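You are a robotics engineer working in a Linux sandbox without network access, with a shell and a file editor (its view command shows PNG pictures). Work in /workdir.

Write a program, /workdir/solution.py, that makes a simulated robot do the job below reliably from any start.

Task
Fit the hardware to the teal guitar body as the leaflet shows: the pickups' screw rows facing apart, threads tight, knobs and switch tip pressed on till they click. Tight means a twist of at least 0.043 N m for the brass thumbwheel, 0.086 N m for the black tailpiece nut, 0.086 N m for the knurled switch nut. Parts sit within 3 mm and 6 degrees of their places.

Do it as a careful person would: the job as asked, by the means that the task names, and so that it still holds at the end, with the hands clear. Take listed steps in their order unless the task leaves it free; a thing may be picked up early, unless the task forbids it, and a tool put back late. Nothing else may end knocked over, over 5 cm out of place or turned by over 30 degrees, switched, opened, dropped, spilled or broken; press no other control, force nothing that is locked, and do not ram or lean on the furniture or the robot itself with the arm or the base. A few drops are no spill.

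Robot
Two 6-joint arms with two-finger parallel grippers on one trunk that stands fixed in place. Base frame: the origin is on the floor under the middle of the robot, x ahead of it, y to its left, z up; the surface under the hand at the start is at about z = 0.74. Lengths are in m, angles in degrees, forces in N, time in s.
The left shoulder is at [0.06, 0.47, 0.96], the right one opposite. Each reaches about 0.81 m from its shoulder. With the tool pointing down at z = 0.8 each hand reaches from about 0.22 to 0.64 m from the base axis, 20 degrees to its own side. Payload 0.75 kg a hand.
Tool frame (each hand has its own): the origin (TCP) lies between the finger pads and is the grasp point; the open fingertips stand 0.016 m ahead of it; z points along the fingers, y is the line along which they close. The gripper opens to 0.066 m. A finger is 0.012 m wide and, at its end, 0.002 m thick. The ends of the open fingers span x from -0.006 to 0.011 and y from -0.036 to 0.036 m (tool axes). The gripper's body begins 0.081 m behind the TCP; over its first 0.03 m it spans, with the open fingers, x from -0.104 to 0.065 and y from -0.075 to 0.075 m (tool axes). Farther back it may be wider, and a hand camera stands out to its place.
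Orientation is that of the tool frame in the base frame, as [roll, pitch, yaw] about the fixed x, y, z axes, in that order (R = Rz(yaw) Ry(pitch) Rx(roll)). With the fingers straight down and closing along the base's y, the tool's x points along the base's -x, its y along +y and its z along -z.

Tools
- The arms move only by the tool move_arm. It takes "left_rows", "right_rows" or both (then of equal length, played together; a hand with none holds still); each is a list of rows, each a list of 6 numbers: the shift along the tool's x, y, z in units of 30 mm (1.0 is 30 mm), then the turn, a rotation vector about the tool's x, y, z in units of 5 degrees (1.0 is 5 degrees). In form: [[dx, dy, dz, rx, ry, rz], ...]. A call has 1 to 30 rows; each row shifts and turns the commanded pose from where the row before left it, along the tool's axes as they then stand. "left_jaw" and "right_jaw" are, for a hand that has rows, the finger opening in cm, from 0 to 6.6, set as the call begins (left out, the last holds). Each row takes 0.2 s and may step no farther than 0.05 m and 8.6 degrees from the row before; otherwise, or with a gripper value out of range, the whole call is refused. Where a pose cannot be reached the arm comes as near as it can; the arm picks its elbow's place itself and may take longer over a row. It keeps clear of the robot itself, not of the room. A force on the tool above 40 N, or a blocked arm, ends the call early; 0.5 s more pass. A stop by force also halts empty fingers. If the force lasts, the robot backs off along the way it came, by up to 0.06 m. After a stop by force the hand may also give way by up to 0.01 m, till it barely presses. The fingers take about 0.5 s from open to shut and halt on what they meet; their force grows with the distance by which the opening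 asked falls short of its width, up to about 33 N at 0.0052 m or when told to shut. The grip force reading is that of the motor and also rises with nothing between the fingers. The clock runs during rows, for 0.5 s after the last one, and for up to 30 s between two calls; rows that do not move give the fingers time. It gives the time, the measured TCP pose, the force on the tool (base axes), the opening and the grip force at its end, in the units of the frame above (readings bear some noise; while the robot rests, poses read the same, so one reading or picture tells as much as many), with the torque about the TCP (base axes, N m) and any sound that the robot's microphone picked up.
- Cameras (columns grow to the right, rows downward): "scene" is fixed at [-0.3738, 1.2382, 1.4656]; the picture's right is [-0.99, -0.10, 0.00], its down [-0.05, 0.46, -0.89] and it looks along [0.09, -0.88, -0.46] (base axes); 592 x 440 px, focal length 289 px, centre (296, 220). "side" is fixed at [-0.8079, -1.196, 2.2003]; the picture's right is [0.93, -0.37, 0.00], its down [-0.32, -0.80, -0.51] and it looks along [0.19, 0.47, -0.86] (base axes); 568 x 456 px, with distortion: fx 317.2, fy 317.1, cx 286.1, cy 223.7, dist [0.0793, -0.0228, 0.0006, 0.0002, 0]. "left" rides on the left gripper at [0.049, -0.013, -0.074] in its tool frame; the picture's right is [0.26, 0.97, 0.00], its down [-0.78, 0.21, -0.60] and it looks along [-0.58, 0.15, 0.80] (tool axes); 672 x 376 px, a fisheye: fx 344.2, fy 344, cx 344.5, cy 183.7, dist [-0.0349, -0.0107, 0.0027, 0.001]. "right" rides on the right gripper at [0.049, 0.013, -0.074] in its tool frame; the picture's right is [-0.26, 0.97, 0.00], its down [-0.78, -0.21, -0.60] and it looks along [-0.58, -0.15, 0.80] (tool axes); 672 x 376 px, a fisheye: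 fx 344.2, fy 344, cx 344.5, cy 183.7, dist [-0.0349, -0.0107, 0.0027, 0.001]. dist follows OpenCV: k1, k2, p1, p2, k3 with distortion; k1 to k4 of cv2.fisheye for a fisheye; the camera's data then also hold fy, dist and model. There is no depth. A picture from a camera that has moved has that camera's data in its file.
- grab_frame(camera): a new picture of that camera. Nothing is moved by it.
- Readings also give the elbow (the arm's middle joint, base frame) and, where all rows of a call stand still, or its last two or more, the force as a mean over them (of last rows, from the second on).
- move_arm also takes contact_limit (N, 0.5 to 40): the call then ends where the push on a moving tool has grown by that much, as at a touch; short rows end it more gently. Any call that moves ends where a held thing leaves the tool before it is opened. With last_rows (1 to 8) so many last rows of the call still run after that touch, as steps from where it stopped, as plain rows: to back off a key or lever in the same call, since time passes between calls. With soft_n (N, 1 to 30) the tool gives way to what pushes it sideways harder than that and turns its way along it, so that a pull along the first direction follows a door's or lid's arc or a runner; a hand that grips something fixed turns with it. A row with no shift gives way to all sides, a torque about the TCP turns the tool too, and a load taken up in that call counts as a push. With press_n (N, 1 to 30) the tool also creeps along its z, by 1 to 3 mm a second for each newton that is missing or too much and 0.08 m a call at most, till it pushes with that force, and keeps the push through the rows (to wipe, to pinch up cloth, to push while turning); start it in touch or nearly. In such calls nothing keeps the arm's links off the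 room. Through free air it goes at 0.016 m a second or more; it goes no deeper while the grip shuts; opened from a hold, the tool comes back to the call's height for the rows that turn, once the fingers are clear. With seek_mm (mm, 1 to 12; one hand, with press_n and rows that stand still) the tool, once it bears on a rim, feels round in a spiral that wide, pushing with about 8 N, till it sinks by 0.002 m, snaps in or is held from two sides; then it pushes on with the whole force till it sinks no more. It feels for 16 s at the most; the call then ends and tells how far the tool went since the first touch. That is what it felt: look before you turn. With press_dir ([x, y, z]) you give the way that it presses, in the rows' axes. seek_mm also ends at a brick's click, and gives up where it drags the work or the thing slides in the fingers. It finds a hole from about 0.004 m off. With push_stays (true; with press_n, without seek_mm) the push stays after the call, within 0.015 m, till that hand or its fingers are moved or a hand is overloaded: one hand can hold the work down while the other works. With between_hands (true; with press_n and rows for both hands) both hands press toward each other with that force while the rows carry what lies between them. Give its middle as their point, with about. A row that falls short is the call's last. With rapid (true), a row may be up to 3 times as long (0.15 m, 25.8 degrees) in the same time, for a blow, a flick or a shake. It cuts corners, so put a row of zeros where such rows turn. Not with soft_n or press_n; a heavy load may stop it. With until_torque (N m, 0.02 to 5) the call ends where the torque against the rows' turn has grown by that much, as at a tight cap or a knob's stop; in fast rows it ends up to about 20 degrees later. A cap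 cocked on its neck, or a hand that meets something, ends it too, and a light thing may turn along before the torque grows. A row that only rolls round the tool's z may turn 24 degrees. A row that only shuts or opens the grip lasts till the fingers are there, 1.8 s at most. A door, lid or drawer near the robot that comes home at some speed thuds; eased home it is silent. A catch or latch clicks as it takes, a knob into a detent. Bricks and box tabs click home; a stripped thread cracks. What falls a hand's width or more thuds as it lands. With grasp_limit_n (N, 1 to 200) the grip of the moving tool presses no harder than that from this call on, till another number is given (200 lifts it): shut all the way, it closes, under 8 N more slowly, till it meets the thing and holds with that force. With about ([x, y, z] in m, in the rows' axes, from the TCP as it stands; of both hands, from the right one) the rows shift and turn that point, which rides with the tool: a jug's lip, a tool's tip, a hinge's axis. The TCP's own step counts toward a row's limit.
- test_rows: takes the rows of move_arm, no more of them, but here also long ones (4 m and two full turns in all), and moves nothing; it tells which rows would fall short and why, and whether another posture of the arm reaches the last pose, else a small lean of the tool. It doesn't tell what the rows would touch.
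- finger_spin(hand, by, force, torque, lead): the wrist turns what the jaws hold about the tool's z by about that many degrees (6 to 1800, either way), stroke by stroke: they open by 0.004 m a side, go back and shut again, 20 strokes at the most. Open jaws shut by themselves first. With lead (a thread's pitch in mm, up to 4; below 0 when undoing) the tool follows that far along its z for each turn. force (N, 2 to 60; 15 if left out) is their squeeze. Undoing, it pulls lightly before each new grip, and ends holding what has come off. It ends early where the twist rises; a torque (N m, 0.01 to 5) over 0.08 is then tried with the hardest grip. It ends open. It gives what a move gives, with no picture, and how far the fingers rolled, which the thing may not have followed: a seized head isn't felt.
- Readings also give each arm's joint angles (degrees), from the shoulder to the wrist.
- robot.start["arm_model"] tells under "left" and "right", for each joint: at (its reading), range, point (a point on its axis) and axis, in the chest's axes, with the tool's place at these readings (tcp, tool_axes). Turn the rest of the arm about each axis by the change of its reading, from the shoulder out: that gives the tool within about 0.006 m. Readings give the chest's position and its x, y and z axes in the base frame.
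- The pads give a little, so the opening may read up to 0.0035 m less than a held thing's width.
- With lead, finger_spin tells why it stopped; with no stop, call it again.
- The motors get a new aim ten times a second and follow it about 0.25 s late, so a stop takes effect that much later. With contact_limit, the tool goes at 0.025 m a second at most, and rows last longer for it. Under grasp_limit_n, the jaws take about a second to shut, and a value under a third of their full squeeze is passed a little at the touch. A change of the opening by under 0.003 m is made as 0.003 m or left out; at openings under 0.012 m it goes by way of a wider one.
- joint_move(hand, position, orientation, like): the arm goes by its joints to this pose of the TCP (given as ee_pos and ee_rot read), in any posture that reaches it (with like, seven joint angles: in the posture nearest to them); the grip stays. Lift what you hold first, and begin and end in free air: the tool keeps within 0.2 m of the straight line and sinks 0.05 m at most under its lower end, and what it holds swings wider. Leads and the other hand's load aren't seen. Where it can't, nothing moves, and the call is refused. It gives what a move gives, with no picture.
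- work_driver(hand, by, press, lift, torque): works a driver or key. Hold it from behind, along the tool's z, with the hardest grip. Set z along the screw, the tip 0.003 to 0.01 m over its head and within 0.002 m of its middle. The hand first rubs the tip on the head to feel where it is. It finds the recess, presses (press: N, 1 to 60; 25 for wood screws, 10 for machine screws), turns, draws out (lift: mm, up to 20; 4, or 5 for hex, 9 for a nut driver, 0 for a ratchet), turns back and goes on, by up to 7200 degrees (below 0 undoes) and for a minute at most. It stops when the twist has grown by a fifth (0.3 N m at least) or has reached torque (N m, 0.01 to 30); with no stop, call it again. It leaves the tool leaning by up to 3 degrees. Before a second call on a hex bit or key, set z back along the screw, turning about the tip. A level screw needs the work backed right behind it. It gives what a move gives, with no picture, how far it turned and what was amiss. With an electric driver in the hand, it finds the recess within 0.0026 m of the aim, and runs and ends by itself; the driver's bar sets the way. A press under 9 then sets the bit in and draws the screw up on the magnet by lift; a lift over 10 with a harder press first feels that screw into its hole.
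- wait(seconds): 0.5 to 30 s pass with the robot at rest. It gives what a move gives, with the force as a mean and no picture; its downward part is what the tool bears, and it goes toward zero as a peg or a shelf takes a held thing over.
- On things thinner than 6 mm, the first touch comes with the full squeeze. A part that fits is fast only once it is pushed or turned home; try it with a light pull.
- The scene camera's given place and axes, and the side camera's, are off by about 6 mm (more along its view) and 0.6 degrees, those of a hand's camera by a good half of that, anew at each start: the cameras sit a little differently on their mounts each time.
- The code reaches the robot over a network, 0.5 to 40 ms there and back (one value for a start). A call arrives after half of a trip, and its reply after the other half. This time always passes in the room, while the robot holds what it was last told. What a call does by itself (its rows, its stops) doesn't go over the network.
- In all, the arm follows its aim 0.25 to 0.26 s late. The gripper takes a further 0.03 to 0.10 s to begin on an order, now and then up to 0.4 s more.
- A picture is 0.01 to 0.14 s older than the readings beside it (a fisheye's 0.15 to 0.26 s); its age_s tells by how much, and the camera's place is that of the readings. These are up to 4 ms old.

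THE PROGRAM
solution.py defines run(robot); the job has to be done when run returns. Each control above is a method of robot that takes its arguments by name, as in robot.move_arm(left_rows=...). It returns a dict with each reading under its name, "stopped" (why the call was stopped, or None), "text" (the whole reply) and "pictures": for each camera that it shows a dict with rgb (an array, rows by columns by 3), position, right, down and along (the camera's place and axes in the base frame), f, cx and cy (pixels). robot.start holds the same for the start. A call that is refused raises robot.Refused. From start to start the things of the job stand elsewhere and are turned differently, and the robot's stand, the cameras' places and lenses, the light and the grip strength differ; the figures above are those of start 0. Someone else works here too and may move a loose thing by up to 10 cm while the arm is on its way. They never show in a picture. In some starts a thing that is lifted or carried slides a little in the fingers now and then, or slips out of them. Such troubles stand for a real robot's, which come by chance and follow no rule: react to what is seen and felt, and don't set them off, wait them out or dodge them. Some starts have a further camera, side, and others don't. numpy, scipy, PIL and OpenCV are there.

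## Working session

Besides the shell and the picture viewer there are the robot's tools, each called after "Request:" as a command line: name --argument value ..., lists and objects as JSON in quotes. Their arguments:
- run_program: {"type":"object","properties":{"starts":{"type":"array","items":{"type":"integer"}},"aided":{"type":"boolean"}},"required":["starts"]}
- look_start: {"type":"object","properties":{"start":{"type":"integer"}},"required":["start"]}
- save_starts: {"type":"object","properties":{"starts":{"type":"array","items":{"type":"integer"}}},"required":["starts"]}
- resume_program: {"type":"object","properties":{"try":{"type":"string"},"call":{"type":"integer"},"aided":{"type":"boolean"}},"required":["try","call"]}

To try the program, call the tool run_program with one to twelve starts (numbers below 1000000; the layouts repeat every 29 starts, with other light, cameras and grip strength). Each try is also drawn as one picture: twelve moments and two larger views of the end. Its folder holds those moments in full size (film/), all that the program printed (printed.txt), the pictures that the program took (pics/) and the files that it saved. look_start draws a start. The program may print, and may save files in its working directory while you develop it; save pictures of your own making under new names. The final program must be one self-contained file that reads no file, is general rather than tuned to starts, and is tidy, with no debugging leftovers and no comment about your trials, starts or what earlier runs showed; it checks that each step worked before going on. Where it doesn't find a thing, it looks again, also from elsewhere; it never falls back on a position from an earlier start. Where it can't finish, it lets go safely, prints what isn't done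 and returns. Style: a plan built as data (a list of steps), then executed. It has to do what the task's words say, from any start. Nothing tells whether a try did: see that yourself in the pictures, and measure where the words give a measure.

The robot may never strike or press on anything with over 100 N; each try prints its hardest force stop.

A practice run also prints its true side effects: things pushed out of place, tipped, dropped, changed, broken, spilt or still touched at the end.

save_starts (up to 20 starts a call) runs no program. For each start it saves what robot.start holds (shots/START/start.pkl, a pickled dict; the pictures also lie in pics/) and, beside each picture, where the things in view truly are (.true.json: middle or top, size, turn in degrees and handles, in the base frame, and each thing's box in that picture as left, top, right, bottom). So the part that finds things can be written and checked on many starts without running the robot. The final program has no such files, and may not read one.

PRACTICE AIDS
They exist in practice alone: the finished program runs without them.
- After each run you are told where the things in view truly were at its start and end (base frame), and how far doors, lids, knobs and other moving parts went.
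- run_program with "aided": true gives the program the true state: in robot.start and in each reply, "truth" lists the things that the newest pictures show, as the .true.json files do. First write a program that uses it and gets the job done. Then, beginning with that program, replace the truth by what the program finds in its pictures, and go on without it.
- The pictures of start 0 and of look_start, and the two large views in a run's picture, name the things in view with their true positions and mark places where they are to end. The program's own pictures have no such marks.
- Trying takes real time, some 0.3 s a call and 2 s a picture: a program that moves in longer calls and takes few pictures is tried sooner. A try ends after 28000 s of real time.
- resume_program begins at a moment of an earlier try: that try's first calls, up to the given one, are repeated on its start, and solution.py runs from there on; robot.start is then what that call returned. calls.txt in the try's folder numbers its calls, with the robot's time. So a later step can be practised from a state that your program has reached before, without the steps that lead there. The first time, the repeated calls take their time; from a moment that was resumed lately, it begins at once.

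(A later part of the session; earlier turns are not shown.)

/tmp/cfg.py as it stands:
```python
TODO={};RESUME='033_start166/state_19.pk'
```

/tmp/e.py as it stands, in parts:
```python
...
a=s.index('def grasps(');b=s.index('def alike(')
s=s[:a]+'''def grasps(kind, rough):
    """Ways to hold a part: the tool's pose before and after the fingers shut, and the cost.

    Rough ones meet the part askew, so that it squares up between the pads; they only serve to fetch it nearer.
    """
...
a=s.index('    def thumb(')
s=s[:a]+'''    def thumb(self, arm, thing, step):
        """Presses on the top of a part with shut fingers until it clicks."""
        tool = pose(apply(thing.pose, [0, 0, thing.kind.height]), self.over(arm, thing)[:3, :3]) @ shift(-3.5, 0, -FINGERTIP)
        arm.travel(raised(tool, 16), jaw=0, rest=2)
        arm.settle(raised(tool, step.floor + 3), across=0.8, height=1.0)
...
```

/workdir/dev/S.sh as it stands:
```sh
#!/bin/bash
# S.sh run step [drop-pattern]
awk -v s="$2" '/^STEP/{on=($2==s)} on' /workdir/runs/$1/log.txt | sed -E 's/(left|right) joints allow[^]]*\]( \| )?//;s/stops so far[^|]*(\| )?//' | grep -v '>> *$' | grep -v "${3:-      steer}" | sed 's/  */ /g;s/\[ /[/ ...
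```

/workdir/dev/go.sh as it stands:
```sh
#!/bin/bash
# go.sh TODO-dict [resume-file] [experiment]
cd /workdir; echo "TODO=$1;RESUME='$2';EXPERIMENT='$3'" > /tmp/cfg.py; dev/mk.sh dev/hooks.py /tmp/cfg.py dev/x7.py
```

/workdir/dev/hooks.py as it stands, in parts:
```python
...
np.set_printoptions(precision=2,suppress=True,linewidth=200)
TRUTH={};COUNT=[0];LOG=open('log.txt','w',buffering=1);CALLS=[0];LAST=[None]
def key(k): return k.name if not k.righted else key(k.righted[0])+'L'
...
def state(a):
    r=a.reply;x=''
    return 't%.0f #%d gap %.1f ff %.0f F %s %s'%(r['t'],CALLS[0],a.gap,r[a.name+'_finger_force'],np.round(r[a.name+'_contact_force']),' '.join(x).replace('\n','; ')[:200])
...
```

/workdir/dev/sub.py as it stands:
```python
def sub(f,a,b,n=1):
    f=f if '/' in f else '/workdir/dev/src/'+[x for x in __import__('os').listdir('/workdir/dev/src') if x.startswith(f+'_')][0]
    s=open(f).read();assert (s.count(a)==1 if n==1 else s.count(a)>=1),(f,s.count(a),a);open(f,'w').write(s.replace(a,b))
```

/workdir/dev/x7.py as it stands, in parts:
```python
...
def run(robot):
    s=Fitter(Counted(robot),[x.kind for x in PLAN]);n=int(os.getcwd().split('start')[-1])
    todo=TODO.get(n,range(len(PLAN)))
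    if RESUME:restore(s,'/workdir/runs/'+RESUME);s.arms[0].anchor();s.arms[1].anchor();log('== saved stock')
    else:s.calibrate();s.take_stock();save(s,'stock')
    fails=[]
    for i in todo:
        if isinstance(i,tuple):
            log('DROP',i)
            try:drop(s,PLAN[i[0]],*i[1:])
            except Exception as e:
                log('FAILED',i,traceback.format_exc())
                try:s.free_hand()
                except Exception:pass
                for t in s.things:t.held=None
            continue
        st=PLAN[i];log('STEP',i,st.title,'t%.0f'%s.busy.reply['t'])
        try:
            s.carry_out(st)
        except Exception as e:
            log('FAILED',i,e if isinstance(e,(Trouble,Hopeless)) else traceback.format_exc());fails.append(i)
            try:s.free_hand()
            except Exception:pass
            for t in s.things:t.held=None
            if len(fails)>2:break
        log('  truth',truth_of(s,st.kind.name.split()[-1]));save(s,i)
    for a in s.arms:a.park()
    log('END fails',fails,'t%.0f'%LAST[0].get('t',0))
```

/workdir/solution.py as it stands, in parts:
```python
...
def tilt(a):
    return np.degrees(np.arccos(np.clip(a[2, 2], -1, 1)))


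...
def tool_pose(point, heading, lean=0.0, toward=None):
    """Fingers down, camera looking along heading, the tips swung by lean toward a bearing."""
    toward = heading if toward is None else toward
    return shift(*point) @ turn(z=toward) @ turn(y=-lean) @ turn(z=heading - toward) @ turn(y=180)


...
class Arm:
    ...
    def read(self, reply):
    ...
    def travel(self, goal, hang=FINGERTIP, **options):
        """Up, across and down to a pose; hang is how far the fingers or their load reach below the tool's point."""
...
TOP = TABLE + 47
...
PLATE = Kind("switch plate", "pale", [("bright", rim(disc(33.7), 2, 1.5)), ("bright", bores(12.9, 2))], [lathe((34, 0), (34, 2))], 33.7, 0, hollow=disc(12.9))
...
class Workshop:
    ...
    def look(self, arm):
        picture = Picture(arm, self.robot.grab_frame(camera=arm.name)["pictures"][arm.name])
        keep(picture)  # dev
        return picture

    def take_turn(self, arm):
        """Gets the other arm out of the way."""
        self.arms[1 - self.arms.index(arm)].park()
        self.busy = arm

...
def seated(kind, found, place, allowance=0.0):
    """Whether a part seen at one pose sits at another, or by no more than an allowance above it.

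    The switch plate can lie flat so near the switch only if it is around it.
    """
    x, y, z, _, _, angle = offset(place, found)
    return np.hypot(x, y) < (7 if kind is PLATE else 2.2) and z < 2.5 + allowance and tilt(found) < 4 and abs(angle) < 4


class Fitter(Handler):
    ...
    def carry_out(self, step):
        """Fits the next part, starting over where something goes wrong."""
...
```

```bash
cd /workdir; cat dev/src/e_parts.py; sed -n 1,60p dev/src/g_plan.py
```

```text
# ---------------------------------------------------------------- the parts
# A part's frame lies in the middle of its underside; the fingers close along its x.

def softened(polygon, reach):
    share = np.linspace(0, 1, 5)[:, None]
    return np.vstack([b + reach * (unit(a - b) * (1 - share) ** 2 + unit(c - b) * share ** 2)
                      for a, b, c in zip(np.roll(polygon, 1, 0), polygon, np.roll(polygon, -1, 0))])


def bores(diameter, z, centres=((0, 0),)):
    return np.vstack([rim(disc(diameter) + centre, z, 1.2, hole=True) for centre in centres])


def underside(edges):
    return edges * [1, 1, 1, -1, -1, -1, 1, 1, -1]


def ears(diameter, distance, z):
    arc = rim(disc(diameter), z, 1.2)
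    return np.vstack([carried(turn(z=angle) @ shift(y=distance), arc[arc[:, 1] > -3]) for angle in (0, 180)])


@dataclass(eq=False)
class Kind:
    name: str
    colour: str         # the look of the part as a whole
    features: list      # (look, edges) or (look, corners of a convex solid)
    solids: list        # convex solids that make up the part
    width: float        # between the pads
    grip: float         # height of the fingertips over the underside
    period: float = 0   # turn after which it is the same again; 0 if it is round
    holds: tuple = (0,)     # where along y it may be held
    face: np.ndarray = None     # corners of what shows its colour from above, if not its first feature
    hollow: np.ndarray = None   # outline of a wide opening through it
    righted: tuple = None   # for a fallen part: its kind when it has been turned up once, and that kind's frame in this one
    credit: float = 1.0     # less where its edges would fit the standing part too
    pitch: float = 0.0      # of a row of like features along y

    def __post_init__(self):
        self.face = self.features[0][1][:, :3] if self.face is None else self.face

    def edges(self, where, picture):
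        eye = picture.camera[:3, 3]
        shapes = [(look, carried(where, shape)) for look, shape in self.features]
        return [(look, outline_of(shape, eye, 0.008) if shape.shape[1] == 3 else shape[(unit(eye - shape[:, :3]) * shape[:, 6:]).sum(1) > 0.25])
                for look, shape in shapes]

    def fit(self, views, guess, doubt, spans, axes=None):
        """Fits the part to views (picture, mask); a row of screws also matches when a step off, so the next steps are tried too."""
        views = [(*view, self.edges) for view in views]
        best = fit(views, guess, doubt, spans, axes)
        for step in (self.pitch, -self.pitch) if self.pitch else ():
            while (other := fit(views, best.pose @ shift(y=step), doubt, (5, 3, 2), axes)).evidence > best.evidence + 3:
                best = other
        return best

    @property
    def corners(self):
        return np.vstack(self.solids)

    @property
    def height(self):
        return self.corners[:, 2].max()

    @property
    def radius(self):
        return np.hypot(*self.corners[:, :2].T).max()


RAILS = 8.0     # the height of the strips of wood that the thin parts lie on
SCREWS = [(9.5, 10.4 * k) for k in np.arange(6) - 2.5]
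SHAFTS = [(0, 38.0 * k) for k in np.arange(4) - 1.5]
GUARD_OUTLINE = softened(np.array([(-29.5, -63.9), (10.5, -54.4), (22.6, 6.3), (26.4, 56.8), (3.9, 57.4), (-29.5, 44.3)]), 6) + [3, 0]
GUARD_HOLES = [(-2.5, -39.1), (13.6, 36.5)]
SADDLES = np.vstack([rim(rounded(9.5, 8.6, 0.3, 1) + [0, 10.24 * k], 10.5, 2.6, hole=True) for k in np.arange(6) - 2.5])
KNOB_SHAPE = lathe((19, 0), (19, 14), (17, 16.3), (12, 18.2), (3, 19))
TIP_SHAPE = lathe((9.9, 0), (11.4, 5), (11.4, 13.7), (6.6, 17.9))

PICKUP = Kind("pickup", "pale", [("pale", rim(rounded(37.6, 69.6, 3.2), 22.6, 2)), ("bright", bores(5.9, 23.5, SCREWS))],
              [prism(rounded(38, 70, 4), 0, 24)], 38, 15, 360, (0, -10, 10), pitch=10.4)
RING = Kind("pickup ring", "pale", [("bright", rim(rounded(49.4, 81.3, 4.2), 8, 2)), ("bright", rim(rounded(38.8, 70.8, 2), 8, 2, hole=True))],
            [prism(rounded(49.4, 81.3, 4.2), 0, 8)], 49.4, 2.5, 180, (0, -10, 10), hollow=rounded(38.8, 70.8, 2))
BRIDGE = Kind("bridge", "mixed", [("pale", ears(13.4, 37, 10.5)), ("bright", bores(5.1, 10.5, [(0, -37), (0, 37)])),
                                  ("bright", SADDLES[abs(SADDLES[:, 0]) > 2.5])],
              [prism(rounded(13.6, 87.6, 6.8), 0, 10.5), prism(rounded(6, 62, 1), 10, 14)], 12.6, 3, 180, (0, -10, 10), pitch=10.24)
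TAILPIECE = Kind("tailpiece", "pale", [("pale", ears(18.4, 41, 7.5)), ("bright", bores(6.7, 7.5, [(0, -41), (0, 41)]))],
                 [prism(rounded(19, 101, 9.5), 0, 7.5), prism(rounded(17, 61, 1), 7, 14)], 16, 3, 180, (0, -10, 10))
PANEL = Kind("control panel", "pale", [("bright", rim(rounded(34, 158, 17, 12), 18, 3))]
             + [("gold", lathe((5.8, 22), (5.8, 31), (4.8, 31.5)) + [*at, 0]) for at in SHAFTS],
             [prism(rounded(34, 158, 17), 15, 18), prism(rounded(22, 136, 11), 0, 15)]
             + [lathe((10, 18), (6, 31.5)) + [*at, 0] for at in SHAFTS], 34, 13, 180, (0, -19, 19, -38, 38))
JACK = Kind("output jack", "pale", [("pale", rim(disc(30), 16.3, 1.5)), ("pale", rim(disc(14.2), 25.5, 1.2)), ("bright", bores(6.1, 25.5))],
            [lathe((30, 14), (30, 16.3)), lathe((15, 0), (15, 25.5))], 30, 11)
WHEEL = Kind("thumbwheel", "gold", [("gold", lathe((20.4, 3.3), (20.4, 8))), ("any", rim(disc(20.6), 8, 1.5)), ("gold", bores(4.8, 8))],
             [lathe((21, 0), (21, 8))], 20.6, 2.5)
CAP_NUT = Kind("tailpiece nut", "black", [("black", lathe((17.8, 0), (17.8, 11.5), (13.5, 13.5)))], [lathe((18, 0), (18, 13.5))], 17.8, 5)
KNOB = Kind("knob", "pale", [("chrome", lathe((18.4, 14.5), (17, 16.3), (12, 18.2), (3, 19))), ("any", KNOB_SHAPE)], [KNOB_SHAPE], 19, 5,
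            face=lathe((16.6, 14.5), (13, 17.6)))
GUARD = Kind("pickguard", "black", [("black", prism(GUARD_OUTLINE, 0, 3)), ("bright", bores(5.2, 3, GUARD_HOLES))],
             [prism(GUARD_OUTLINE, 0, 3)], 53, -1, 360, (14,))
PLATE = Kind("switch plate", "pale", [("bright", rim(disc(33.7), 2, 1.5)), ("bright", bores(12.9, 2))], [lathe((34, 0), (34, 2))], 33.7, 0, hollow=disc(12.9))
SWITCH_NUT = Kind("switch nut", "pale", [("any", lathe((18.6, 0), (18.6, 7))), ("any", bores(12.2, 7))], [lathe((19, 0), (19, 7))], 18.6, 2,
                  face=lathe((18.2, 7)), hollow=disc(12.2))
TIP = Kind("switch tip", "gold", [("gold", TIP_SHAPE)], [TIP_SHAPE], 11.6, 7)
TOGGLE = Kind("switch", "pale", [("bare", lathe((11.6, 0), (11.6, 8.5), (9.6, 10.7)))], [lathe((12, 0), (12, 23))], 12, 0)
RAIL = Kind("rail", "bare", [], [prism(rounded(10, 90, 1), 0, RAILS)], 10, 0, 180, face=prism(rounded(10, 90, 1), 0, RAILS))
LEAFLET = Kind("leaflet", "pale", [("pale", rim(rounded(14, 422, 1) + [7, 0]))],
               [prism(rounded(200 - x, 428, 1, 1) + [96 + x / 2, 0], 0, 16 + 1.85 * x) for x in range(0, 150, 10)], 14, 0, 360)


def resting(frame, corners):
    return raised(frame, -apply(frame, corners)[:, 2].min())


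def fallen(kind, frame, features, width, grip, period, righted, credit):
    shapes, solids = [(look, carried(frame, shape)) for look, shape in features], [apply(frame, solid) for solid in kind.solids]
    return Kind(kind.name, kind.colour, shapes, solids, width, grip, period, righted=righted, credit=credit)


def toppled(kind, middle, tilts, features, credit=1.0):
    """The kinds of a round part as it stands and as it lies at some tilts; lying, it is held at the height middle of its axis."""
    kinds, last = [kind], np.eye(4)
    for angle in tilts:
        frame = resting(turn(x=angle) @ shift(z=-middle), kind.corners)
        grip = max(apply(frame, middle * UP)[2] - 4.7, 0.5)
        kinds.append(fallen(kind, frame, features, kind.width, grip, 360 * (angle < 180), (kinds[-1], frame @ inverse(last)), credit))
        last = frame
    return kinds


def rolled(kind, features):
    """The kinds of a long part as it stands and as it lies on its flank; it is righted by setting it on its edge, from where it tips back."""
    frame = resting(turn(y=90) @ shift(z=-kind.height / 2), kind.corners)
    on_edge = raised(resting(turn(y=40), kind.corners), 1.5)
    return [kind, fallen(kind, frame, features, kind.height, max(kind.width / 2 - 2, 6), 360, (kind, frame @ inverse(on_edge)), 0.7)]


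ATTITUDES = {kinds[0]: kinds for kinds in (
    toppled(TIP, 9, (90,), [("gold", TIP_SHAPE), ("any", rim(disc(6.6), 17.9, 1.2)), ("any", underside(rim(disc(9.9), 0, 1.8)))]),
    toppled(KNOB, 8, (90,), [("any", KNOB_SHAPE), ("any", underside(rim(disc(18.6), 0, 2))), ("bright", underside(bores(5.5, 0)))]),
    toppled(CAP_NUT, 8, (88,), CAP_NUT.features),
    toppled(JACK, 15.2, (65, 135, 180), [("any", JACK.solids[0]), ("any", underside(rim(disc(15), 0, 1.5))), ("any", rim(disc(14.2), 25.5, 1.5)),
                                         ("bright", bores(6.1, 25.5))], 0.65),
    rolled(BRIDGE, [("any", prism(rounded(12.6, 87, 5), 0, 10.5)), *(("gold", prism(rounded(5, 7.5, 1) + [0, 10.24 * k], 10.5, 14)) for k in np.arange(6) - 2.5)]),
    rolled(TAILPIECE, [("any", TAILPIECE.solids[0]), ("any", prism(rounded(16, 61, 1), 0, 14))]),
    rolled(PICKUP, [("any", prism(rounded(37.4, 69.4, 3.6), 0, 23.6)), ("bright", bores(5.9, 23.5, SCREWS))]),
)}


@dataclass(eq=False)
class Thing:
    kind: Kind
    pose: np.ndarray
    aboard: bool = False    # on the guitar body
    started: bool = False   # on its thread or shaft
    turned: float = 0.0     # how far it has been turned on its thread
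    firm: int = 0           # in how many strokes running it has met the twist
    escapes: int = 0        # how often the fingers have lost it while turning it
    spins: bool = False     # it turns without getting tight
    clicked: bool = False
    fitted: bool = False
    sure: bool = False      # which way round it lies has been settled from several sides
    held: np.ndarray = None     # its pose in the frame of the tool that holds it
    taken: np.ndarray = None    # the same when the fingers shut
    source: np.ndarray = None   # where it was last picked up, in the body's frame

    @property
    def solids(self):
        return [apply(self.pose, solid) for solid in self.kind.solids]


# ---------------------------------------------------------------- choosing grasps

PAD = np.array([(x, 0, FINGERTIP - back) for back in np.arange(0, 12.1, 0.5) for x in np.linspace(-1.4 - 0.37 * back, 8.3 + 0.21 * back, 12)])
FIXTURES = [apply(at, lathe((width, 0), (width, height)))
            for places, width, height in ((POSTS, 5, 22), (STUDS, 7, 18), (STANDOFFS, 11, 15), ([SWITCH], 13, 23)) for at in places]
PALM = np.array([(x, y, -77) for x in np.linspace(-98, 60, 10) for y in np.linspace(-68, 68, 9)])


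@functools.cache
def finger_points(gap, backs=(0, 4, 9, 16, 26, 40)):
    """Points on the fingers, at some distances from their ends."""
    return np.array([(x, side * (gap / 2 + y), FINGERTIP - back) for back in backs for side in (-1, 1)
                     for x in np.linspace(-1.4 - 0.37 * back, 8.3 + 0.21 * back, 3) for y in (0, 2 + 0.43 * back)])


class Relief:
    """The height of everything known on the table, cell by cell."""
    PITCH, CORNER, CELLS = 1.5, np.array([0, -800]), (700, 1070)

    def __init__(self, body, things):
        self.heights = np.full(self.CELLS, TABLE, np.float32)
        self.paint(apply(body, prism(BODY_OUTLINE, 0, 0)[:len(BODY_OUTLINE)]), TOP, convex=False)
        for index, mark in enumerate(LANDMARKS):
            self.paint(apply(body, mark[:, :3]), TOP - (0.01 if index < len(NARROW_OPENINGS) else 0.1))
        level = self.heights.copy()
        self.paint(apply(body, prism(ARM_REST, 0, 0)), TOP - 0.1)
        self.heights = np.minimum(self.heights, level)
        solids = [apply(body, solid) for solid in FIXTURES]
        solids += [solid for thing in things for solid in thing.solids]
        for solid in sorted(solids, key=lambda corners: corners[:, 2].max()):
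            self.paint(solid, solid[:, 2].max())
        self.close = self.heights - 2.5 * (self.heights == TABLE).astype(np.float32)     # the fingertips may brush the table
        self.bulk = cv2.dilate(self.heights, cv2.getStructuringElement(cv2.MORPH_ELLIPSE, (13, 13)))
        self.flat = [ndimage.distance_transform_edt(abs(self.heights - TOP) < dip) * self.PITCH for dip in (0.005, 0.05)]

    def paint(self, corners, height, convex=True):
        cells = np.round((corners[:, 1::-1] - self.CORNER[::-1]) / self.PITCH * 8).astype(np.int32)
        cv2.fillPoly(self.heights, [cv2.convexHull(cells) if convex else cells], float(height), shift=3)

    def cells(self, points):
        cells = np.clip(np.round((points[..., :2] - self.CORNER) / self.PITCH).astype(int), 0, np.array(self.CELLS) - 1)
        return cells[..., 0], cells[..., 1]

    def clearance(self, tools, gap, support=0.0):
        """For an array of tool poses, the least height of the hand over what lies under it; it may brush a support of the given height."""
        if tools.size > 32000:
            return np.concatenate([self.clearance(half, gap, support) for half in np.array_split(tools, 2)])
        least = np.inf
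        for shape, heights in ((finger_points(gap), self.close), (np.vstack([finger_points(gap - 8, (54, 68, 82)), PALM]), self.bulk)):
            points = shape @ tools[..., :3, :3].swapaxes(-1, -2) + tools[..., None, :3, 3]
            least = np.minimum(least, (np.maximum(points[..., 2], support) - heights[self.cells(points)]).min(-1))
        return least

    def room(self, places, kind):
        """For an array of part poses, how far the part stays from anything but the body's flat top; broad parts bridge narrow openings."""
        outline = np.vstack([kind.corners * [share, share, 0] for share in (1, 0.8, 0.6, 0.4, 0.2)])
        return self.flat[int(kind.width > 35)][self.cells(outline @ places[..., :3, :3].swapaxes(-1, -2) + places[..., None, :3, 3])].min(-1)


def pinch(kind, heading, lean, hold=0.0, axial=False):
```

```bash
cd /workdir; cp -r dev/src dev/src_035; PYTHONPATH=dev:$PYTHONPATH python3 - <<'E'
from sub import sub
sub('j','''    return np.hypot(x, y) < (7 if kind is PLATE else 2.2) and z < 2.5 + allowance and tilt(found) < 4 and abs(angle) < 4''',
'''    margin = 7 if kind is PLATE else 2.2
    return np.hypot(x, y) < margin and -2 * margin < z < 2.5 + allowance and tilt(found) < 4 and abs(angle) < 4''')
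s=open('dev/hooks.py').read()
s=s.replace("r=a.reply;x=''","r=a.reply;x=['TIP%d/z%d'%(t['tilt'],t['centre'][2]*1000-TOP) for t in LAST[0].get('truth') or [] if t['name'].endswith('tip') and WATCH]")
s=s.replace("TRUTH={};","WATCH=[];TRUTH={};")
open('dev/hooks.py','w').write(s)
s=open('dev/x7.py').read()
s=s.replace("""        try:
            s.carry_out(st)""","""        try:
            if i==19 and LAST[0].get('truth'):
                left=s.arms[0];s.take_turn(left);left.travel(tool_pose((300,560,930),130));s.look(left);WATCH.append(1)
            s.carry_out(st)""")
open('dev/x7.py','w').write(s)
E
dev/go.sh "{n:[17,18,19] for n in range(100,400)}"; tail -3 solution.py | cut -c1-100
```

```text
        log('  truth',truth_of(s,st.kind.name.split()[-1]));save(s,i)
    for a in s.arms:a.park()
    log('END fails',fails,'t%.0f'%LAST[0].get('t',0))
```

Request:
run_program --starts '[168,170,173,184,195]' --aided true

```text
start 168: the program ran to its end; ended at 501 s after 289 calls; force stops 0; side effects: none; picture: runs/036_start168/film.png
truly, at the start (base frame, m): teal guitar body middle [0.497, -0.023, 0.776], turned -90.0 degrees; covered pickup middle [0.39, 0.274, 0.752], turned -93.0 degrees; cream pickup ring middle [0.492, 0.275, 0.744], turned -90.0 degrees; covered pickup middle [0.378, 0.357, 0.752], turned 157.0 degrees; cream pickup ring middle [0.512, 0.371, 0.744], turned 176.0 degrees; six-saddle bridge middle [0.618, 0.294, 0.747], turned 102.0 degrees; chrome tailpiece middle [0.746, 0.304, 0.747], turned 83.0 degrees; cream control panel middle [0.404, -0.367, 0.756], turned -129.0 degrees; output jack middle [0.307, -0.347, 0.753], turned -102.0 degrees; round switch plate middle [0.679, -0.448, 0.741], turned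 -79.0 degrees; black pickguard middle [0.623, -0.327, 0.749], turned -90.0 degrees; brass thumbwheel middle [0.359, -0.517, 0.744], turned -59.0 degrees; black tailpiece nut middle [0.732, -0.288, 0.747], turned -55.0 degrees; brass thumbwheel middle [0.568, -0.534, 0.744], turned -23.0 degrees; black tailpiece nut middle [0.61, -0.5, 0.747], turned -45.0 degrees; chrome dome knob middle [0.527, -0.361, 0.75], turned -80.0 degrees
truly, at the end (base frame, m): teal guitar body middle [0.497, -0.024, 0.776], turned -90.0 degrees; covered pickup middle [0.39, 0.274, 0.752], turned -93.0 degrees; cream pickup ring middle [0.492, 0.275, 0.744], turned -90.0 degrees; covered pickup middle [0.378, 0.357, 0.752], turned 157.0 degrees; cream pickup ring middle [0.512, 0.371, 0.744], turned 176.0 degrees; six-saddle bridge middle [0.618, 0.294, 0.747], turned 102.0 degrees; chrome tailpiece middle [0.746, 0.304, 0.747], turned 83.0 degrees; cream control panel middle [0.404, -0.367, 0.756], turned -129.0 degrees; output jack middle [0.307, -0.347, 0.753], turned -102.0 degrees; round switch plate middle [0.593, -0.17, 0.788], turned 166.0 degrees; black pickguard middle [0.623, -0.327, 0.749], turned -90.0 degrees; brass thumbwheel middle [0.359, -0.517, 0.744], turned -59.0 degrees; black tailpiece nut middle [0.732, -0.288, 0.747], turned -55.0 degrees; brass thumbwheel middle [0.568, -0.534, 0.744], turned -23.0 degrees; black tailpiece nut middle [0.61, -0.5, 0.747], turned -45.0 degrees; chrome dome knob middle [0.527, -0.361, 0.75], turned -80.0 degrees
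switch nut: the fingers did not get around the switch nut

start 170: the program ran to its end; ended at 498 s after 271 calls; force stops 1, the hardest at 40 N; side effects: none; picture: runs/036_start170/film.png
truly, at the start (base frame, m): teal guitar body middle [0.445, -0.01, 0.776], turned -90.0 degrees; covered pickup middle [0.325, 0.315, 0.752], turned -72.0 degrees; cream pickup ring middle [0.439, 0.252, 0.744], turned -93.0 degrees; covered pickup middle [0.72, 0.285, 0.752], turned 88.0 degrees; cream pickup ring middle [0.467, 0.353, 0.744], turned 129.0 degrees; six-saddle bridge middle [0.541, 0.264, 0.747], turned 5.0 degrees; chrome tailpiece middle [0.596, 0.336, 0.747], turned 2.0 degrees; cream control panel middle [0.33, -0.533, 0.756], turned 10.0 degrees; output jack middle [0.421, -0.323, 0.753], turned 108.0 degrees; round switch plate middle [0.711, -0.332, 0.741], turned -51.0 degrees; black pickguard middle [0.573, -0.327, 0.749], turned -90.0 degrees; brass thumbwheel middle [0.501, -0.289, 0.744], turned 165.0 degrees; black tailpiece nut middle [0.677, -0.388, 0.747], turned -56.0 degrees; brass thumbwheel middle [0.295, -0.318, 0.744], turned 148.0 degrees; black tailpiece nut middle [0.548, -0.489, 0.747], turned 90.0 degrees; chrome dome knob middle [0.386, -0.378, 0.75], turned 56.0 degrees
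truly, at the end (base frame, m): teal guitar body middle [0.445, -0.011, 0.776], turned -89.0 degrees; covered pickup middle [0.325, 0.315, 0.752], turned -72.0 degrees; cream pickup ring middle [0.439, 0.252, 0.744], turned -93.0 degrees; covered pickup middle [0.72, 0.285, 0.752], turned 88.0 degrees; cream pickup ring middle [0.467, 0.353, 0.744], turned 129.0 degrees; six-saddle bridge middle [0.541, 0.264, 0.747], turned 5.0 degrees; chrome tailpiece middle [0.596, 0.336, 0.747], turned 2.0 degrees; cream control panel middle [0.33, -0.533, 0.756], turned 10.0 degrees; output jack middle [0.421, -0.323, 0.753], turned 108.0 degrees; round switch plate middle [0.542, -0.157, 0.788], turned 61.0 degrees; black pickguard middle [0.573, -0.327, 0.749], turned -90.0 degrees; brass thumbwheel middle [0.501, -0.289, 0.744], turned 165.0 degrees; black tailpiece nut middle [0.677, -0.388, 0.747], turned -56.0 degrees; brass thumbwheel middle [0.295, -0.318, 0.744], turned 148.0 degrees; black tailpiece nut middle [0.548, -0.489, 0.747], turned 90.0 degrees; chrome dome knob middle [0.386, -0.378, 0.75], turned 56.0 degrees
switch plate: the fingers did not get around the switch plate
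switch plate: the fingers did not get around the switch plate

start 173: the program ran to its end; ended at 474 s after 279 calls; force stops 0; side effects: none; picture: runs/036_start173/film.png
truly, at the start (base frame, m): teal guitar body middle [0.447, 0.027, 0.776], turned -90.0 degrees; covered pickup middle [0.316, 0.333, 0.752], turned -153.0 degrees; cream pickup ring middle [0.427, 0.33, 0.744], turned -78.0 degrees; covered pickup middle [0.349, 0.423, 0.752], turned -60.0 degrees; cream pickup ring middle [0.553, 0.393, 0.744], turned 73.0 degrees; six-saddle bridge middle [0.559, 0.298, 0.747], turned -106.0 degrees; chrome tailpiece middle [0.686, 0.387, 0.747], turned 8.0 degrees; cream control panel middle [0.318, -0.293, 0.756], turned -85.0 degrees; output jack middle [0.415, -0.498, 0.753], turned 98.0 degrees; round switch plate middle [0.523, -0.437, 0.741], turned -92.0 degrees; black pickguard middle [0.573, -0.277, 0.749], turned -90.0 degrees; brass thumbwheel middle [0.392, -0.324, 0.744], turned -92.0 degrees; black tailpiece nut middle [0.33, -0.406, 0.747], turned 169.0 degrees; brass thumbwheel middle [0.386, -0.385, 0.744], turned 72.0 degrees; black tailpiece nut middle [0.484, -0.342, 0.747], turned 6.0 degrees; chrome dome knob middle [0.289, -0.459, 0.75], turned 41.0 degrees
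truly, at the end (base frame, m): teal guitar body middle [0.448, 0.027, 0.776], turned -90.0 degrees; covered pickup middle [0.316, 0.333, 0.752], turned -153.0 degrees; cream pickup ring middle [0.427, 0.33, 0.744], turned -78.0 degrees; covered pickup middle [0.349, 0.423, 0.752], turned -60.0 degrees; cream pickup ring middle [0.553, 0.393, 0.744], turned 73.0 degrees; six-saddle bridge middle [0.559, 0.298, 0.747], turned -106.0 degrees; chrome tailpiece middle [0.686, 0.387, 0.747], turned 8.0 degrees; cream control panel middle [0.318, -0.293, 0.756], turned -85.0 degrees; output jack middle [0.415, -0.498, 0.753], turned 98.0 degrees; round switch plate middle [0.542, -0.12, 0.788], turned 87.0 degrees; black pickguard middle [0.573, -0.277, 0.749], turned -90.0 degrees; brass thumbwheel middle [0.392, -0.324, 0.744], turned -92.0 degrees; black tailpiece nut middle [0.33, -0.406, 0.747], turned 169.0 degrees; brass thumbwheel middle [0.386, -0.385, 0.744], turned 72.0 degrees; black tailpiece nut middle [0.484, -0.342, 0.747], turned 6.0 degrees; chrome dome knob middle [0.289, -0.459, 0.75], turned 41.0 degrees

start 184: the program ran to its end; ended at 490 s after 281 calls; force stops 0; side effects: none; picture: runs/036_start184/film.png
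truly, at the start (base frame, m): teal guitar body middle [0.447, 0.027, 0.776], turned -90.0 degrees; covered pickup middle [0.651, 0.293, 0.752], turned 85.0 degrees; cream pickup ring middle [0.469, 0.304, 0.744], turned 171.0 degrees; covered pickup middle [0.307, 0.338, 0.752], turned 117.0 degrees; cream pickup ring middle [0.539, 0.405, 0.744], turned 100.0 degrees; six-saddle bridge middle [0.359, 0.268, 0.747], turned -97.0 degrees; chrome tailpiece middle [0.652, 0.401, 0.747], turned -52.0 degrees; cream control panel middle [0.269, -0.309, 0.756], turned 87.0 degrees; output jack middle [0.345, -0.235, 0.753], turned -90.0 degrees; round switch plate middle [0.476, -0.286, 0.741], turned -114.0 degrees; black pickguard middle [0.556, -0.277, 0.749], turned -91.0 degrees; brass thumbwheel middle [0.352, -0.304, 0.744], turned -69.0 degrees; black tailpiece nut middle [0.705, -0.259, 0.747], turned 178.0 degrees; brass thumbwheel middle [0.686, -0.401, 0.744], turned 174.0 degrees; black tailpiece nut middle [0.51, -0.396, 0.747], turned -56.0 degrees; chrome dome knob middle [0.304, -0.429, 0.75], turned 36.0 degrees
truly, at the end (base frame, m): teal guitar body middle [0.443, 0.02, 0.776], turned -91.0 degrees; covered pickup middle [0.651, 0.293, 0.752], turned 85.0 degrees; cream pickup ring middle [0.469, 0.304, 0.744], turned 171.0 degrees; covered pickup middle [0.307, 0.338, 0.752], turned 117.0 degrees; cream pickup ring middle [0.539, 0.405, 0.744], turned 100.0 degrees; six-saddle bridge middle [0.359, 0.268, 0.747], turned -97.0 degrees; chrome tailpiece middle [0.652, 0.401, 0.747], turned -52.0 degrees; cream control panel middle [0.269, -0.309, 0.756], turned 87.0 degrees; output jack middle [0.345, -0.235, 0.753], turned -90.0 degrees;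 round switch plate middle [0.535, -0.129, 0.788], turned -3.0 degrees; black pickguard middle [0.556, -0.277, 0.749], turned -91.0 degrees; brass thumbwheel middle [0.352, -0.304, 0.744], turned -69.0 degrees; black tailpiece nut middle [0.705, -0.259, 0.747], turned 178.0 degrees; brass thumbwheel middle [0.686, -0.401, 0.744], turned 174.0 degrees; black tailpiece nut middle [0.51, -0.396, 0.747], turned -56.0 degrees; chrome dome knob middle [0.304, -0.429, 0.75], turned 36.0 degrees
switch nut: the fingers lost the switch nut

start 195: the program ran to its end; ended at 487 s after 292 calls; force stops 0; side effects: none; picture: runs/036_start195/film.png
truly, at the start (base frame, m): teal guitar body middle [0.447, 0.027, 0.776], turned -90.0 degrees; covered pickup middle [0.278, 0.308, 0.752], turned -176.0 degrees; cream pickup ring middle [0.452, 0.295, 0.744], turned -177.0 degrees; covered pickup middle [0.295, 0.397, 0.752], turned -75.0 degrees; cream pickup ring middle [0.475, 0.401, 0.744], turned 111.0 degrees; six-saddle bridge middle [0.578, 0.327, 0.747], turned 40.0 degrees; chrome tailpiece middle [0.655, 0.347, 0.747], turned 6.0 degrees; cream control panel middle [0.405, -0.276, 0.756], turned 8.0 degrees; output jack middle [0.452, -0.474, 0.753], turned 15.0 degrees; round switch plate middle [0.572, -0.389, 0.749], turned -81.0 degrees; black pickguard middle [0.573, -0.277, 0.749], turned -90.0 degrees; black tailpiece nut middle [0.708, -0.264, 0.747], turned 168.0 degrees; brass thumbwheel middle [0.27, -0.25, 0.744], turned 67.0 degrees; black tailpiece nut middle [0.387, -0.334, 0.747], turned -75.0 degrees; chrome dome knob middle [0.38, -0.439, 0.75], turned 87.0 degrees; chrome dome knob middle [0.517, -0.339, 0.75],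 turned 112.0 degrees
truly, at the end (base frame, m): teal guitar body middle [0.447, 0.026, 0.776], turned -90.0 degrees; covered pickup middle [0.278, 0.308, 0.752], turned -176.0 degrees; cream pickup ring middle [0.452, 0.295, 0.744], turned -177.0 degrees; covered pickup middle [0.295, 0.397, 0.752], turned -75.0 degrees; cream pickup ring middle [0.475, 0.401, 0.744], turned 111.0 degrees; six-saddle bridge middle [0.578, 0.327, 0.747], turned 40.0 degrees; chrome tailpiece middle [0.655, 0.347, 0.747], turned 6.0 degrees; cream control panel middle [0.405, -0.276, 0.756], turned 8.0 degrees; output jack middle [0.452, -0.474, 0.753], turned 15.0 degrees; round switch plate middle [0.542, -0.122, 0.788], turned -174.0 degrees; black pickguard middle [0.573, -0.277, 0.749], turned -90.0 degrees; brass thumbwheel middle [0.522, -0.473, 0.744], turned -9.0 degrees; black tailpiece nut middle [0.708, -0.264, 0.747], turned 168.0 degrees; brass thumbwheel middle [0.27, -0.25, 0.744], turned 67.0 degrees; chrome dome knob middle [0.38, -0.439, 0.75], turned 87.0 degrees; chrome dome knob middle [0.517, -0.339, 0.75], turned 112.0 degrees
switch plate: the switch plate lies badly in the fingers
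```

```bash
cd /workdir; for n in 168 170 173 184 195; do echo "=== $n"; dev/S.sh 036_start$n 19 '      steer\|    body\|    host' | cut -c1-150; done
```

```text
=== 168
STEP 19 switch tip t376
 leg right relay cost 15.0 lean 0 t379 #217 gap 65.6 ff 0 F [9. 2. -1.] 
 inspect p51 switch tip [-0. -0.2 0. 0. -0. -1.7] 59/54
 at [-0.74 0.51 -0.28 0.1 0.25 0.34] t401 #223 gap 27.5 ff 0 F [-12. 0. 4.] TIP90/z-41
 shut [-2.65 0.22 -0.13 -0.25 -0.32 0.2] t402 #224 gap 10.5 ff 33 F [-4. 2. 3.] TIP90/z-41
 in hand p52 switch tip [1.1 0.1 0. 0. 0.3 -0.1] 46/42
 put [-1.49 0.79 0.78 -0.2 -0.5 -0.07] t412 #230 gap 10.5 ff 33 F [11. 13. 7.] TIP90/z6
 leg left last cost 12.0 lean 48 t394 #232 gap 66.0 ff 0 F [-6. 2. -1.] TIP90/z6
 inspect p53 switch tip [1.9 0.1 0.9 0.1 -0. 0.2] 61/55
 at [-0.3 -0.66 0.47 0.62 -0.33 0.37] t435 #241 gap 27.9 ff 0 F [8. -15. -4.] 
 shut [-0.64 -0.85 0.24 0.72 -0.33 0.37] t437 #242 gap 10.2 ff 33 F [7. -15. -0.] 
 in hand p54 switch tip [0.4 0. 0.1 0. -1. 0.] 41/42
 put [0.29 -0.64 -0.71 -0.11 -0.05 -0.03] t448 #249 gap 10.2 ff 33 F [7. -6. 1.] 
 leg right last cost 1.6 lean 12 t420 #251 gap 18.7 ff 0 F [10. 1. -1.] 
 inspect p55 switch tip [-0.1 -0.1 0.3 -0. 0.1 -0.] 36/36
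 at [-0.42 0.16 -0.51 -0.06 0.53 -0.24] t466 #259 gap 27.9 ff 0 F [5. 5. 1.] 
 shut [-0.43 0.3 -0.6 -0.06 0.53 -0.24] t467 #260 gap 10.2 ff 33 F [-8. -7. 0.] 
 in hand p56 switch tip [0.3 -0. -0.4 0. 0.1 0.] 27/31
 in hand p57 switch tip [0.3 -0. -0.5 -0. 0.2 0.] 30/32
 over [-0.15 0.05 10.4 -0.06 -0.23 0.06] t472 #265 gap 10.2 ff 33 F [4. 1. 5.] 
 in [0.12 0.43 4.15 -0.37 -0.22 0.37] t475 #268 gap 10.2 ff 33 F [12. 5. 10.] 
 down [0.1 0.21 4.15 -0.37 -0.22 0.37] t478 #271 gap 10.2 ff 33 F [-11. -6. 4.] 
 #273 >> heard: snap
 press 9 [0.66 0.27 -2.08] t480 #273 gap 10.2 ff 33 F [21. 11. 16.] 
 touch [0.31 0.01 1.08] t493 #283 gap 0.0 ff 24 F [-21. -13. -1.] 
 square [-0.1 -0.18 -2.39] t494 #284 gap 0.0 ff 24 F [14. 8. 19.] 
 thumbed t497 #286 gap 0.0 ff 24 F [-8. -5. 0.] 
 released p58 switch tip [0.2 0. -0.7 0.3 0.2 0.] 31/31
 truth []
== saved 19 call 288
END fails [] t501
=== 170
STEP 19 switch tip t381
 leg right relay cost 13.8 lean 0 t384 #207 gap 65.7 ff 0 F [12. 3. -2.] 
 inspect p51 switch tip [1.5 0.2 -0.2 0. -0. 1.2] 59/53
 at [-0.54 -0.38 0.5 0.31 -0. -0.3] t405 #212 gap 27.6 ff 0 F [-8. -5. 6.] 
 shut [-1.57 -0.68 0.35 0.29 -0.3 -0.4] t406 #213 gap 10.7 ff 31 F [-4. -3. 5.] 
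 in hand p52 switch tip [0.5 0.1 0.2 0. 1.4 0.] 47/43
 put [-1.01 -1.59 1.55 0.39 -0.39 0.02] t415 #219 gap 10.7 ff 31 F [6. 9. 3.] TIP89/z6
 leg left last cost 10.8 lean 42 t399 #221 gap 66.0 ff 0 F [-8. 2. -1.] TIP90/z6
 inspect p53 switch tip [1.2 -0.7 0.2 0.1 0. 0.3] 41/45
 at [-0. -0.27 -0.05 -0.07 0.04 0.21] t432 #226 gap 27.9 ff 0 F [-8. 12. 7.] 
 shut [-0.84 -0.23 0.4 -0.36 -0.06 0.15] t433 #227 gap 10.3 ff 31 F [-5. 8. 3.] 
 in hand p54 switch tip [-1.2 0.3 2.2 0.3 7.9 -0.9] 22/31
 put [-1.04 0.7 -0.13 0.24 -0.44 0.09] t443 #231 gap 10.3 ff 31 F [-5. 12. 6.] 
 leg right last cost 0.3 lean 6 t422 #233 gap 18.6 ff 0 F [11. 2. -1.] 
 inspect p55 switch tip [0.7 3.3 0.3 -0. 0. 0.] 34/34
 at [-0.11 0.18 0.14 0.28 0.03 -0.45] t460 #239 gap 27.9 ff 0 F [-7. -14. 2.] 
 shut [-0.98 0.29 0.37 0.25 -0.16 -0.56] t462 #240 gap 10.3 ff 31 F [-5. -8. 3.] 
 in hand p56 switch tip [1.5 -0.2 -0.4 0. 0.2 0.] 27/28
 in hand p57 switch tip [1.4 -0.1 -0.2 -0. 0.1 0.] 24/29
 over [0.25 -1.3 8.15 -0.23 -0.26 0.25] t472 #250 gap 10.3 ff 31 F [11. 7. 2.] 
 in [0.55 0.39 4.45 0.18 -0.34 0.35] t474 #252 gap 10.3 ff 31 F [9. 5. 7.] 
 down [0.53 0.51 2.39 0.38 -0.33 0.36] t475 #253 gap 10.3 ff 31 F [14. 9. 8.] 
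 #255 >> heard: snap
 press 9 [0.31 -0.19 -1.59] t477 #255 gap 10.3 ff 31 F [13. 7. 10.] 
 touch [0.71 0.27 1.34] t490 #265 gap 0.0 ff 23 F [9. 6. 4.] 
 square [-0.3 -0.6 -3.02] t491 #266 gap 0.0 ff 22 F [16. 10. 18.] 
 thumbed t494 #268 gap 0.0 ff 22 F [3. 2. -7.] 
 released p58 switch tip [0.1 0.1 -1.1 0.1 -0.2 0.] 30/30
 truth []
== saved 19 call 270
END fails [] t498
=== 173
STEP 19 switch tip t345
 leg right relay cost 14.9 lean 0 t349 #200 gap 65.7 ff 0 F [10. 3. -1.] 
 inspect p46 switch tip [-0.5 -0.6 -0. -0. -0. -1.7] 61/55
 at [0.7 0.14 0.27 0.03 0.34 0.21] t374 #210 gap 27.7 ff 0 F [-5. -2. -4.] 
 shut [0.1 1.68 -0.27 -0.29 0.35 0.19] t376 #211 gap 10.8 ff 24 F [-5. 0. -0.] 
 in hand p47 switch tip [0.1 0.1 -0.2 0. 0.2 -0.5] 47/42
 put [0.18 1.32 1.47 -0.33 -0.25 -0.75] t385 #217 gap 10.8 ff 25 F [14. 19. 5.] TIP90/z6
 leg left last cost 11.7 lean 42 t364 #219 gap 66.0 ff 0 F [-9. 3. -2.] TIP90/z6
 inspect p48 switch tip [0.1 1. 0.7 0.1 -0. -7.] 58/53
 at [-0.56 -0.61 -0.46 -1.08 -0.1 -0.27] t405 #229 gap 28.1 ff 0 F [-4. 10. 0.] TIP90/z6
 shut [0.09 -0.02 -0.26 -1.12 -0.1 -0.34] t407 #230 gap 10.4 ff 24 F [-3. 6. 1.] TIP90/z8
 in hand p49 switch tip [0.9 0. 0.7 -0.3 -3.2 0.8] 30/42
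 put [-0.66 -0.78 -0.94 0.21 0.3 0.4] t419 #237 gap 10.4 ff 24 F [-6. 6. 0.] 
 leg right last cost 1.5 lean 12 t393 #239 gap 18.8 ff 0 F [11. 3. -1.] 
 inspect p50 switch tip [0.4 -0.3 0.4 -0. 0.1 -0.] 36/37
 at [-0.5 0.55 0.31 0.23 0.32 -0.24] t435 #246 gap 28.1 ff 0 F [9. 8. -2.] 
 shut [0.53 0.63 0.37 0.24 0.52 -0.25] t437 #247 gap 10.3 ff 24 F [7. 5. 0.] 
 in hand p51 switch tip [0.4 -0.1 -0.7 -0. 0.2 0.] 28/32
 in hand p52 switch tip [0.3 -0.1 -0.7 -0. 0.2 0.] 28/31
 over [-0.15 0.01 10.27 -0.42 -0.19 0.51] t445 #256 gap 10.3 ff 24 F [-17. -13. -0.] 
 in [0.05 1.23 5.76 -0.31 -0.19 0.58] t449 #260 gap 10.3 ff 24 F [21. 16. 2.] 
 down [0.18 1.18 5.19 0.28 -0.18 0.51] t451 #263 gap 10.3 ff 24 F [3. 2. 6.] 
 press 9 [-0.35 -0.25 0.97] t454 #265 gap 10.4 ff 24 F [18. 13. 18.] 
 press 12 [-0.37 -0.34 -0.92] t455 #266 gap 10.6 ff 24 F [8. 4. 22.] 
 #267 >> heard: snap
 press 14 [-3.03 -2.14 -11.78] t456 #267 gap 9.9 ff 24 F [6. 4. 18.] 
 touch [0.6 0.19 0.28] t465 #273 gap 0.0 ff 19 F [-21. -16. 1.] 
 square [0.29 0.21 -0.6] t466 #274 gap 0.0 ff 20 F [16. 11. 21.] 
 thumbed t469 #276 gap 0.0 ff 19 F [4. 3. -5.] 
 released p53 switch tip [0. 0. -0.8 0.1 0.1 -0.] 30/30
 truth []
== saved 19 call 278
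END fails [] t474
=== 184
STEP 19 switch tip t400
 leg right last cost 11.3 lean 48 t403 #232 gap 65.5 ff 0 F [9. 2. -1.] 
 inspect p47 switch tip [1.4 -0.6 0.1 0.1 0. -0.7] 42/46
 at [0.3 0.65 -0.54 0.01 0.2 0.35] t428 #238 gap 27.7 ff 0 F [17. 3. -8.] 
 shut [-0.35 1.23 -0.57 0.13 0.3 0.56] t429 #239 gap 10.4 ff 33 F [8. 2. -0.] 
 in hand p48 switch tip [-0.5 0.1 -0.2 0. 0.5 -0.] 33/33
 put [0.61 -1.26 2.67 -0.61 -0.45 0.04] t442 #246 gap 10.4 ff 33 F [12. 0. 6.] 
 leg right last cost 0.5 lean 6 t446 #248 gap 18.4 ff 0 F [-22. -1. 5.] 
 inspect p49 switch tip [0.3 -0.5 -0. -0. -0. 0.] 35/36
 at [-0.9 -0.13 0.49 0.29 -0.13 0.22] t453 #252 gap 28.1 ff 0 F [-9. -1. 5.] 
 shut [-1.36 -0.24 0.84 0.29 -0.13 0.22] t455 #253 gap 10.4 ff 33 F [-9. -0. 4.] 
 in hand p50 switch tip [-0.1 -0. -0.7 -0. 0.3 0.] 26/30
 in hand p51 switch tip [-0.1 -0.1 -0.6 -0. 0.2 -0.] 24/30
 over [-0.33 -0.1 9.11 -0.4 -0.02 -0.03] t463 #259 gap 10.4 ff 33 F [9. 7. 1.] 
 in [0.57 0.38 3.79 -0.2 -0.13 -0.03] t466 #262 gap 10.4 ff 33 F [12. 7. 10.] 
 down [0.51 0.3 3.79 -0.2 -0.13 -0.03] t468 #265 gap 10.4 ff 33 F [-10. -10. 5.] 
 #267 >> heard: snap
 press 9 [0.18 -0.25 -2.13] t470 #267 gap 10.4 ff 33 F [-4. -4. 9.] 
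 touch [-0.64 0.19 -1.28] t481 #275 gap 0.0 ff 26 F [-7. -5. 0.] 
 square [-0.45 0.69 -1.99] t482 #276 gap 0.0 ff 26 F [7. 5. 15.] 
 thumbed t485 #278 gap 0.0 ff 26 F [14. 10. -3.] 
 released p52 switch tip [-0. -0. -0.5 0. -0.2 -0.] 28/29
 truth []
== saved 19 call 280
END fails [] t490
=== 195
STEP 19 switch tip t370
 leg right relay cost 15.2 lean 7 t374 #222 gap 65.6 ff 0 F [12. 3. -1.] 
 inspect p50 switch tip [-1.2 -0.5 0.2 0. 0. 1.6] 59/53
 at [-0.34 0.73 0.36 0.25 -0.29 -0.22] t397 #229 gap 27.6 ff 0 F [-8. -6. 0.] 
 shut [-0.4 0.97 0.17 0.27 -0.28 -0.12] t399 #230 gap 10.6 ff 33 F [-8. -4. 0.] 
 in hand p51 switch tip [-1. 0.1 -0.2 0. 0.5 -0.1] 43/41
 put [-0.3 0.81 2.08 0.31 0.14 0.25] t408 #236 gap 10.6 ff 32 F [-11. -18. 6.] TIP91/z6
 leg right last cost 11.9 lean 42 t410 #238 gap 18.6 ff 0 F [6. 10. -6.] TIP90/z6
 inspect p52 switch tip [1.5 -0.8 0.5 0.1 -0. 0.8] 49/47
 at [0.22 -0.97 0.51 0.25 -0.24 0.32] t424 #246 gap 27.6 ff 0 F [3. 8. -0.] TIP90/z6
 shut [0.85 -0.87 0.43 0.23 -0.16 0.17] t426 #247 gap 10.4 ff 33 F [2. 5. 2.] TIP90/z7
 in hand p53 switch tip [-0.9 -0.1 0.1 0. 3.3 0.2] 26/34
 put [-1. -0.43 -1.11 -0.48 -0.06 0.83] t437 #254 gap 10.4 ff 32 F [6. 6. 3.] TIP3/z9
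 leg right last cost 1.5 lean 12 t440 #256 gap 18.4 ff 0 F [10. 7. -9.] TIP0/z9
 inspect p54 switch tip [0.2 0.3 0.3 0.1 -0. -0.] 37/37
 at [-0.45 0.13 -0.35 0.27 -0.58 0.08] t450 #261 gap 28.0 ff 0 F [4. 5. 4.] TIP0/z9
 shut [0.01 0.4 -0. 0.39 -0.57 0.18] t452 #262 gap 10.4 ff 34 F [4. 3. 6.] TIP0/z9
 in hand p55 switch tip [-0.1 -0.1 -0.6 0. 0.2 -0.] 30/33
 in hand p56 switch tip [-0.1 -0. -0.6 0. 0.2 -0.] 28/32
 over [-0.17 0.19 9.45 0.11 0.06 -0.12] t457 #267 gap 10.4 ff 33 F [5. 3. 5.] TIP1/z33
 in [0.29 0.45 5.63 0.12 -0.04 -0.18] t460 #271 gap 10.4 ff 33 F [-5. -4. 6.] TIP0/z30
 down [0.02 0.1 3.7 0.3 -0.03 -0.32] t463 #274 gap 10.4 ff 33 F [12. 10. 7.] TIP0/z28
 #276 >> heard: snap
 press 9 [-0.65 -0.72 -1.25] t466 #276 gap 10.4 ff 33 F [0. -1. 12.] TIP7/z23
 touch [1.23 -0.01 1.24] t478 #286 gap 0.0 ff 24 F [13. 9. 3.] TIP2/z23
 square [0.31 0.03 -1.91] t479 #287 gap 0.0 ff 24 F [-17. -12. 13.] TIP2/z22
 thumbed t482 #289 gap 0.0 ff 24 F [-16. -14. -1.] TIP0/z23
 released p57 switch tip [-0.1 -0. -0.8 -0.1 -0.1 -0.] 33/33
 truth [([147.0, 94.0, 23.0], [13, 32], -117.0, 0)]
== saved 19 call 291
END fails [] t487
```

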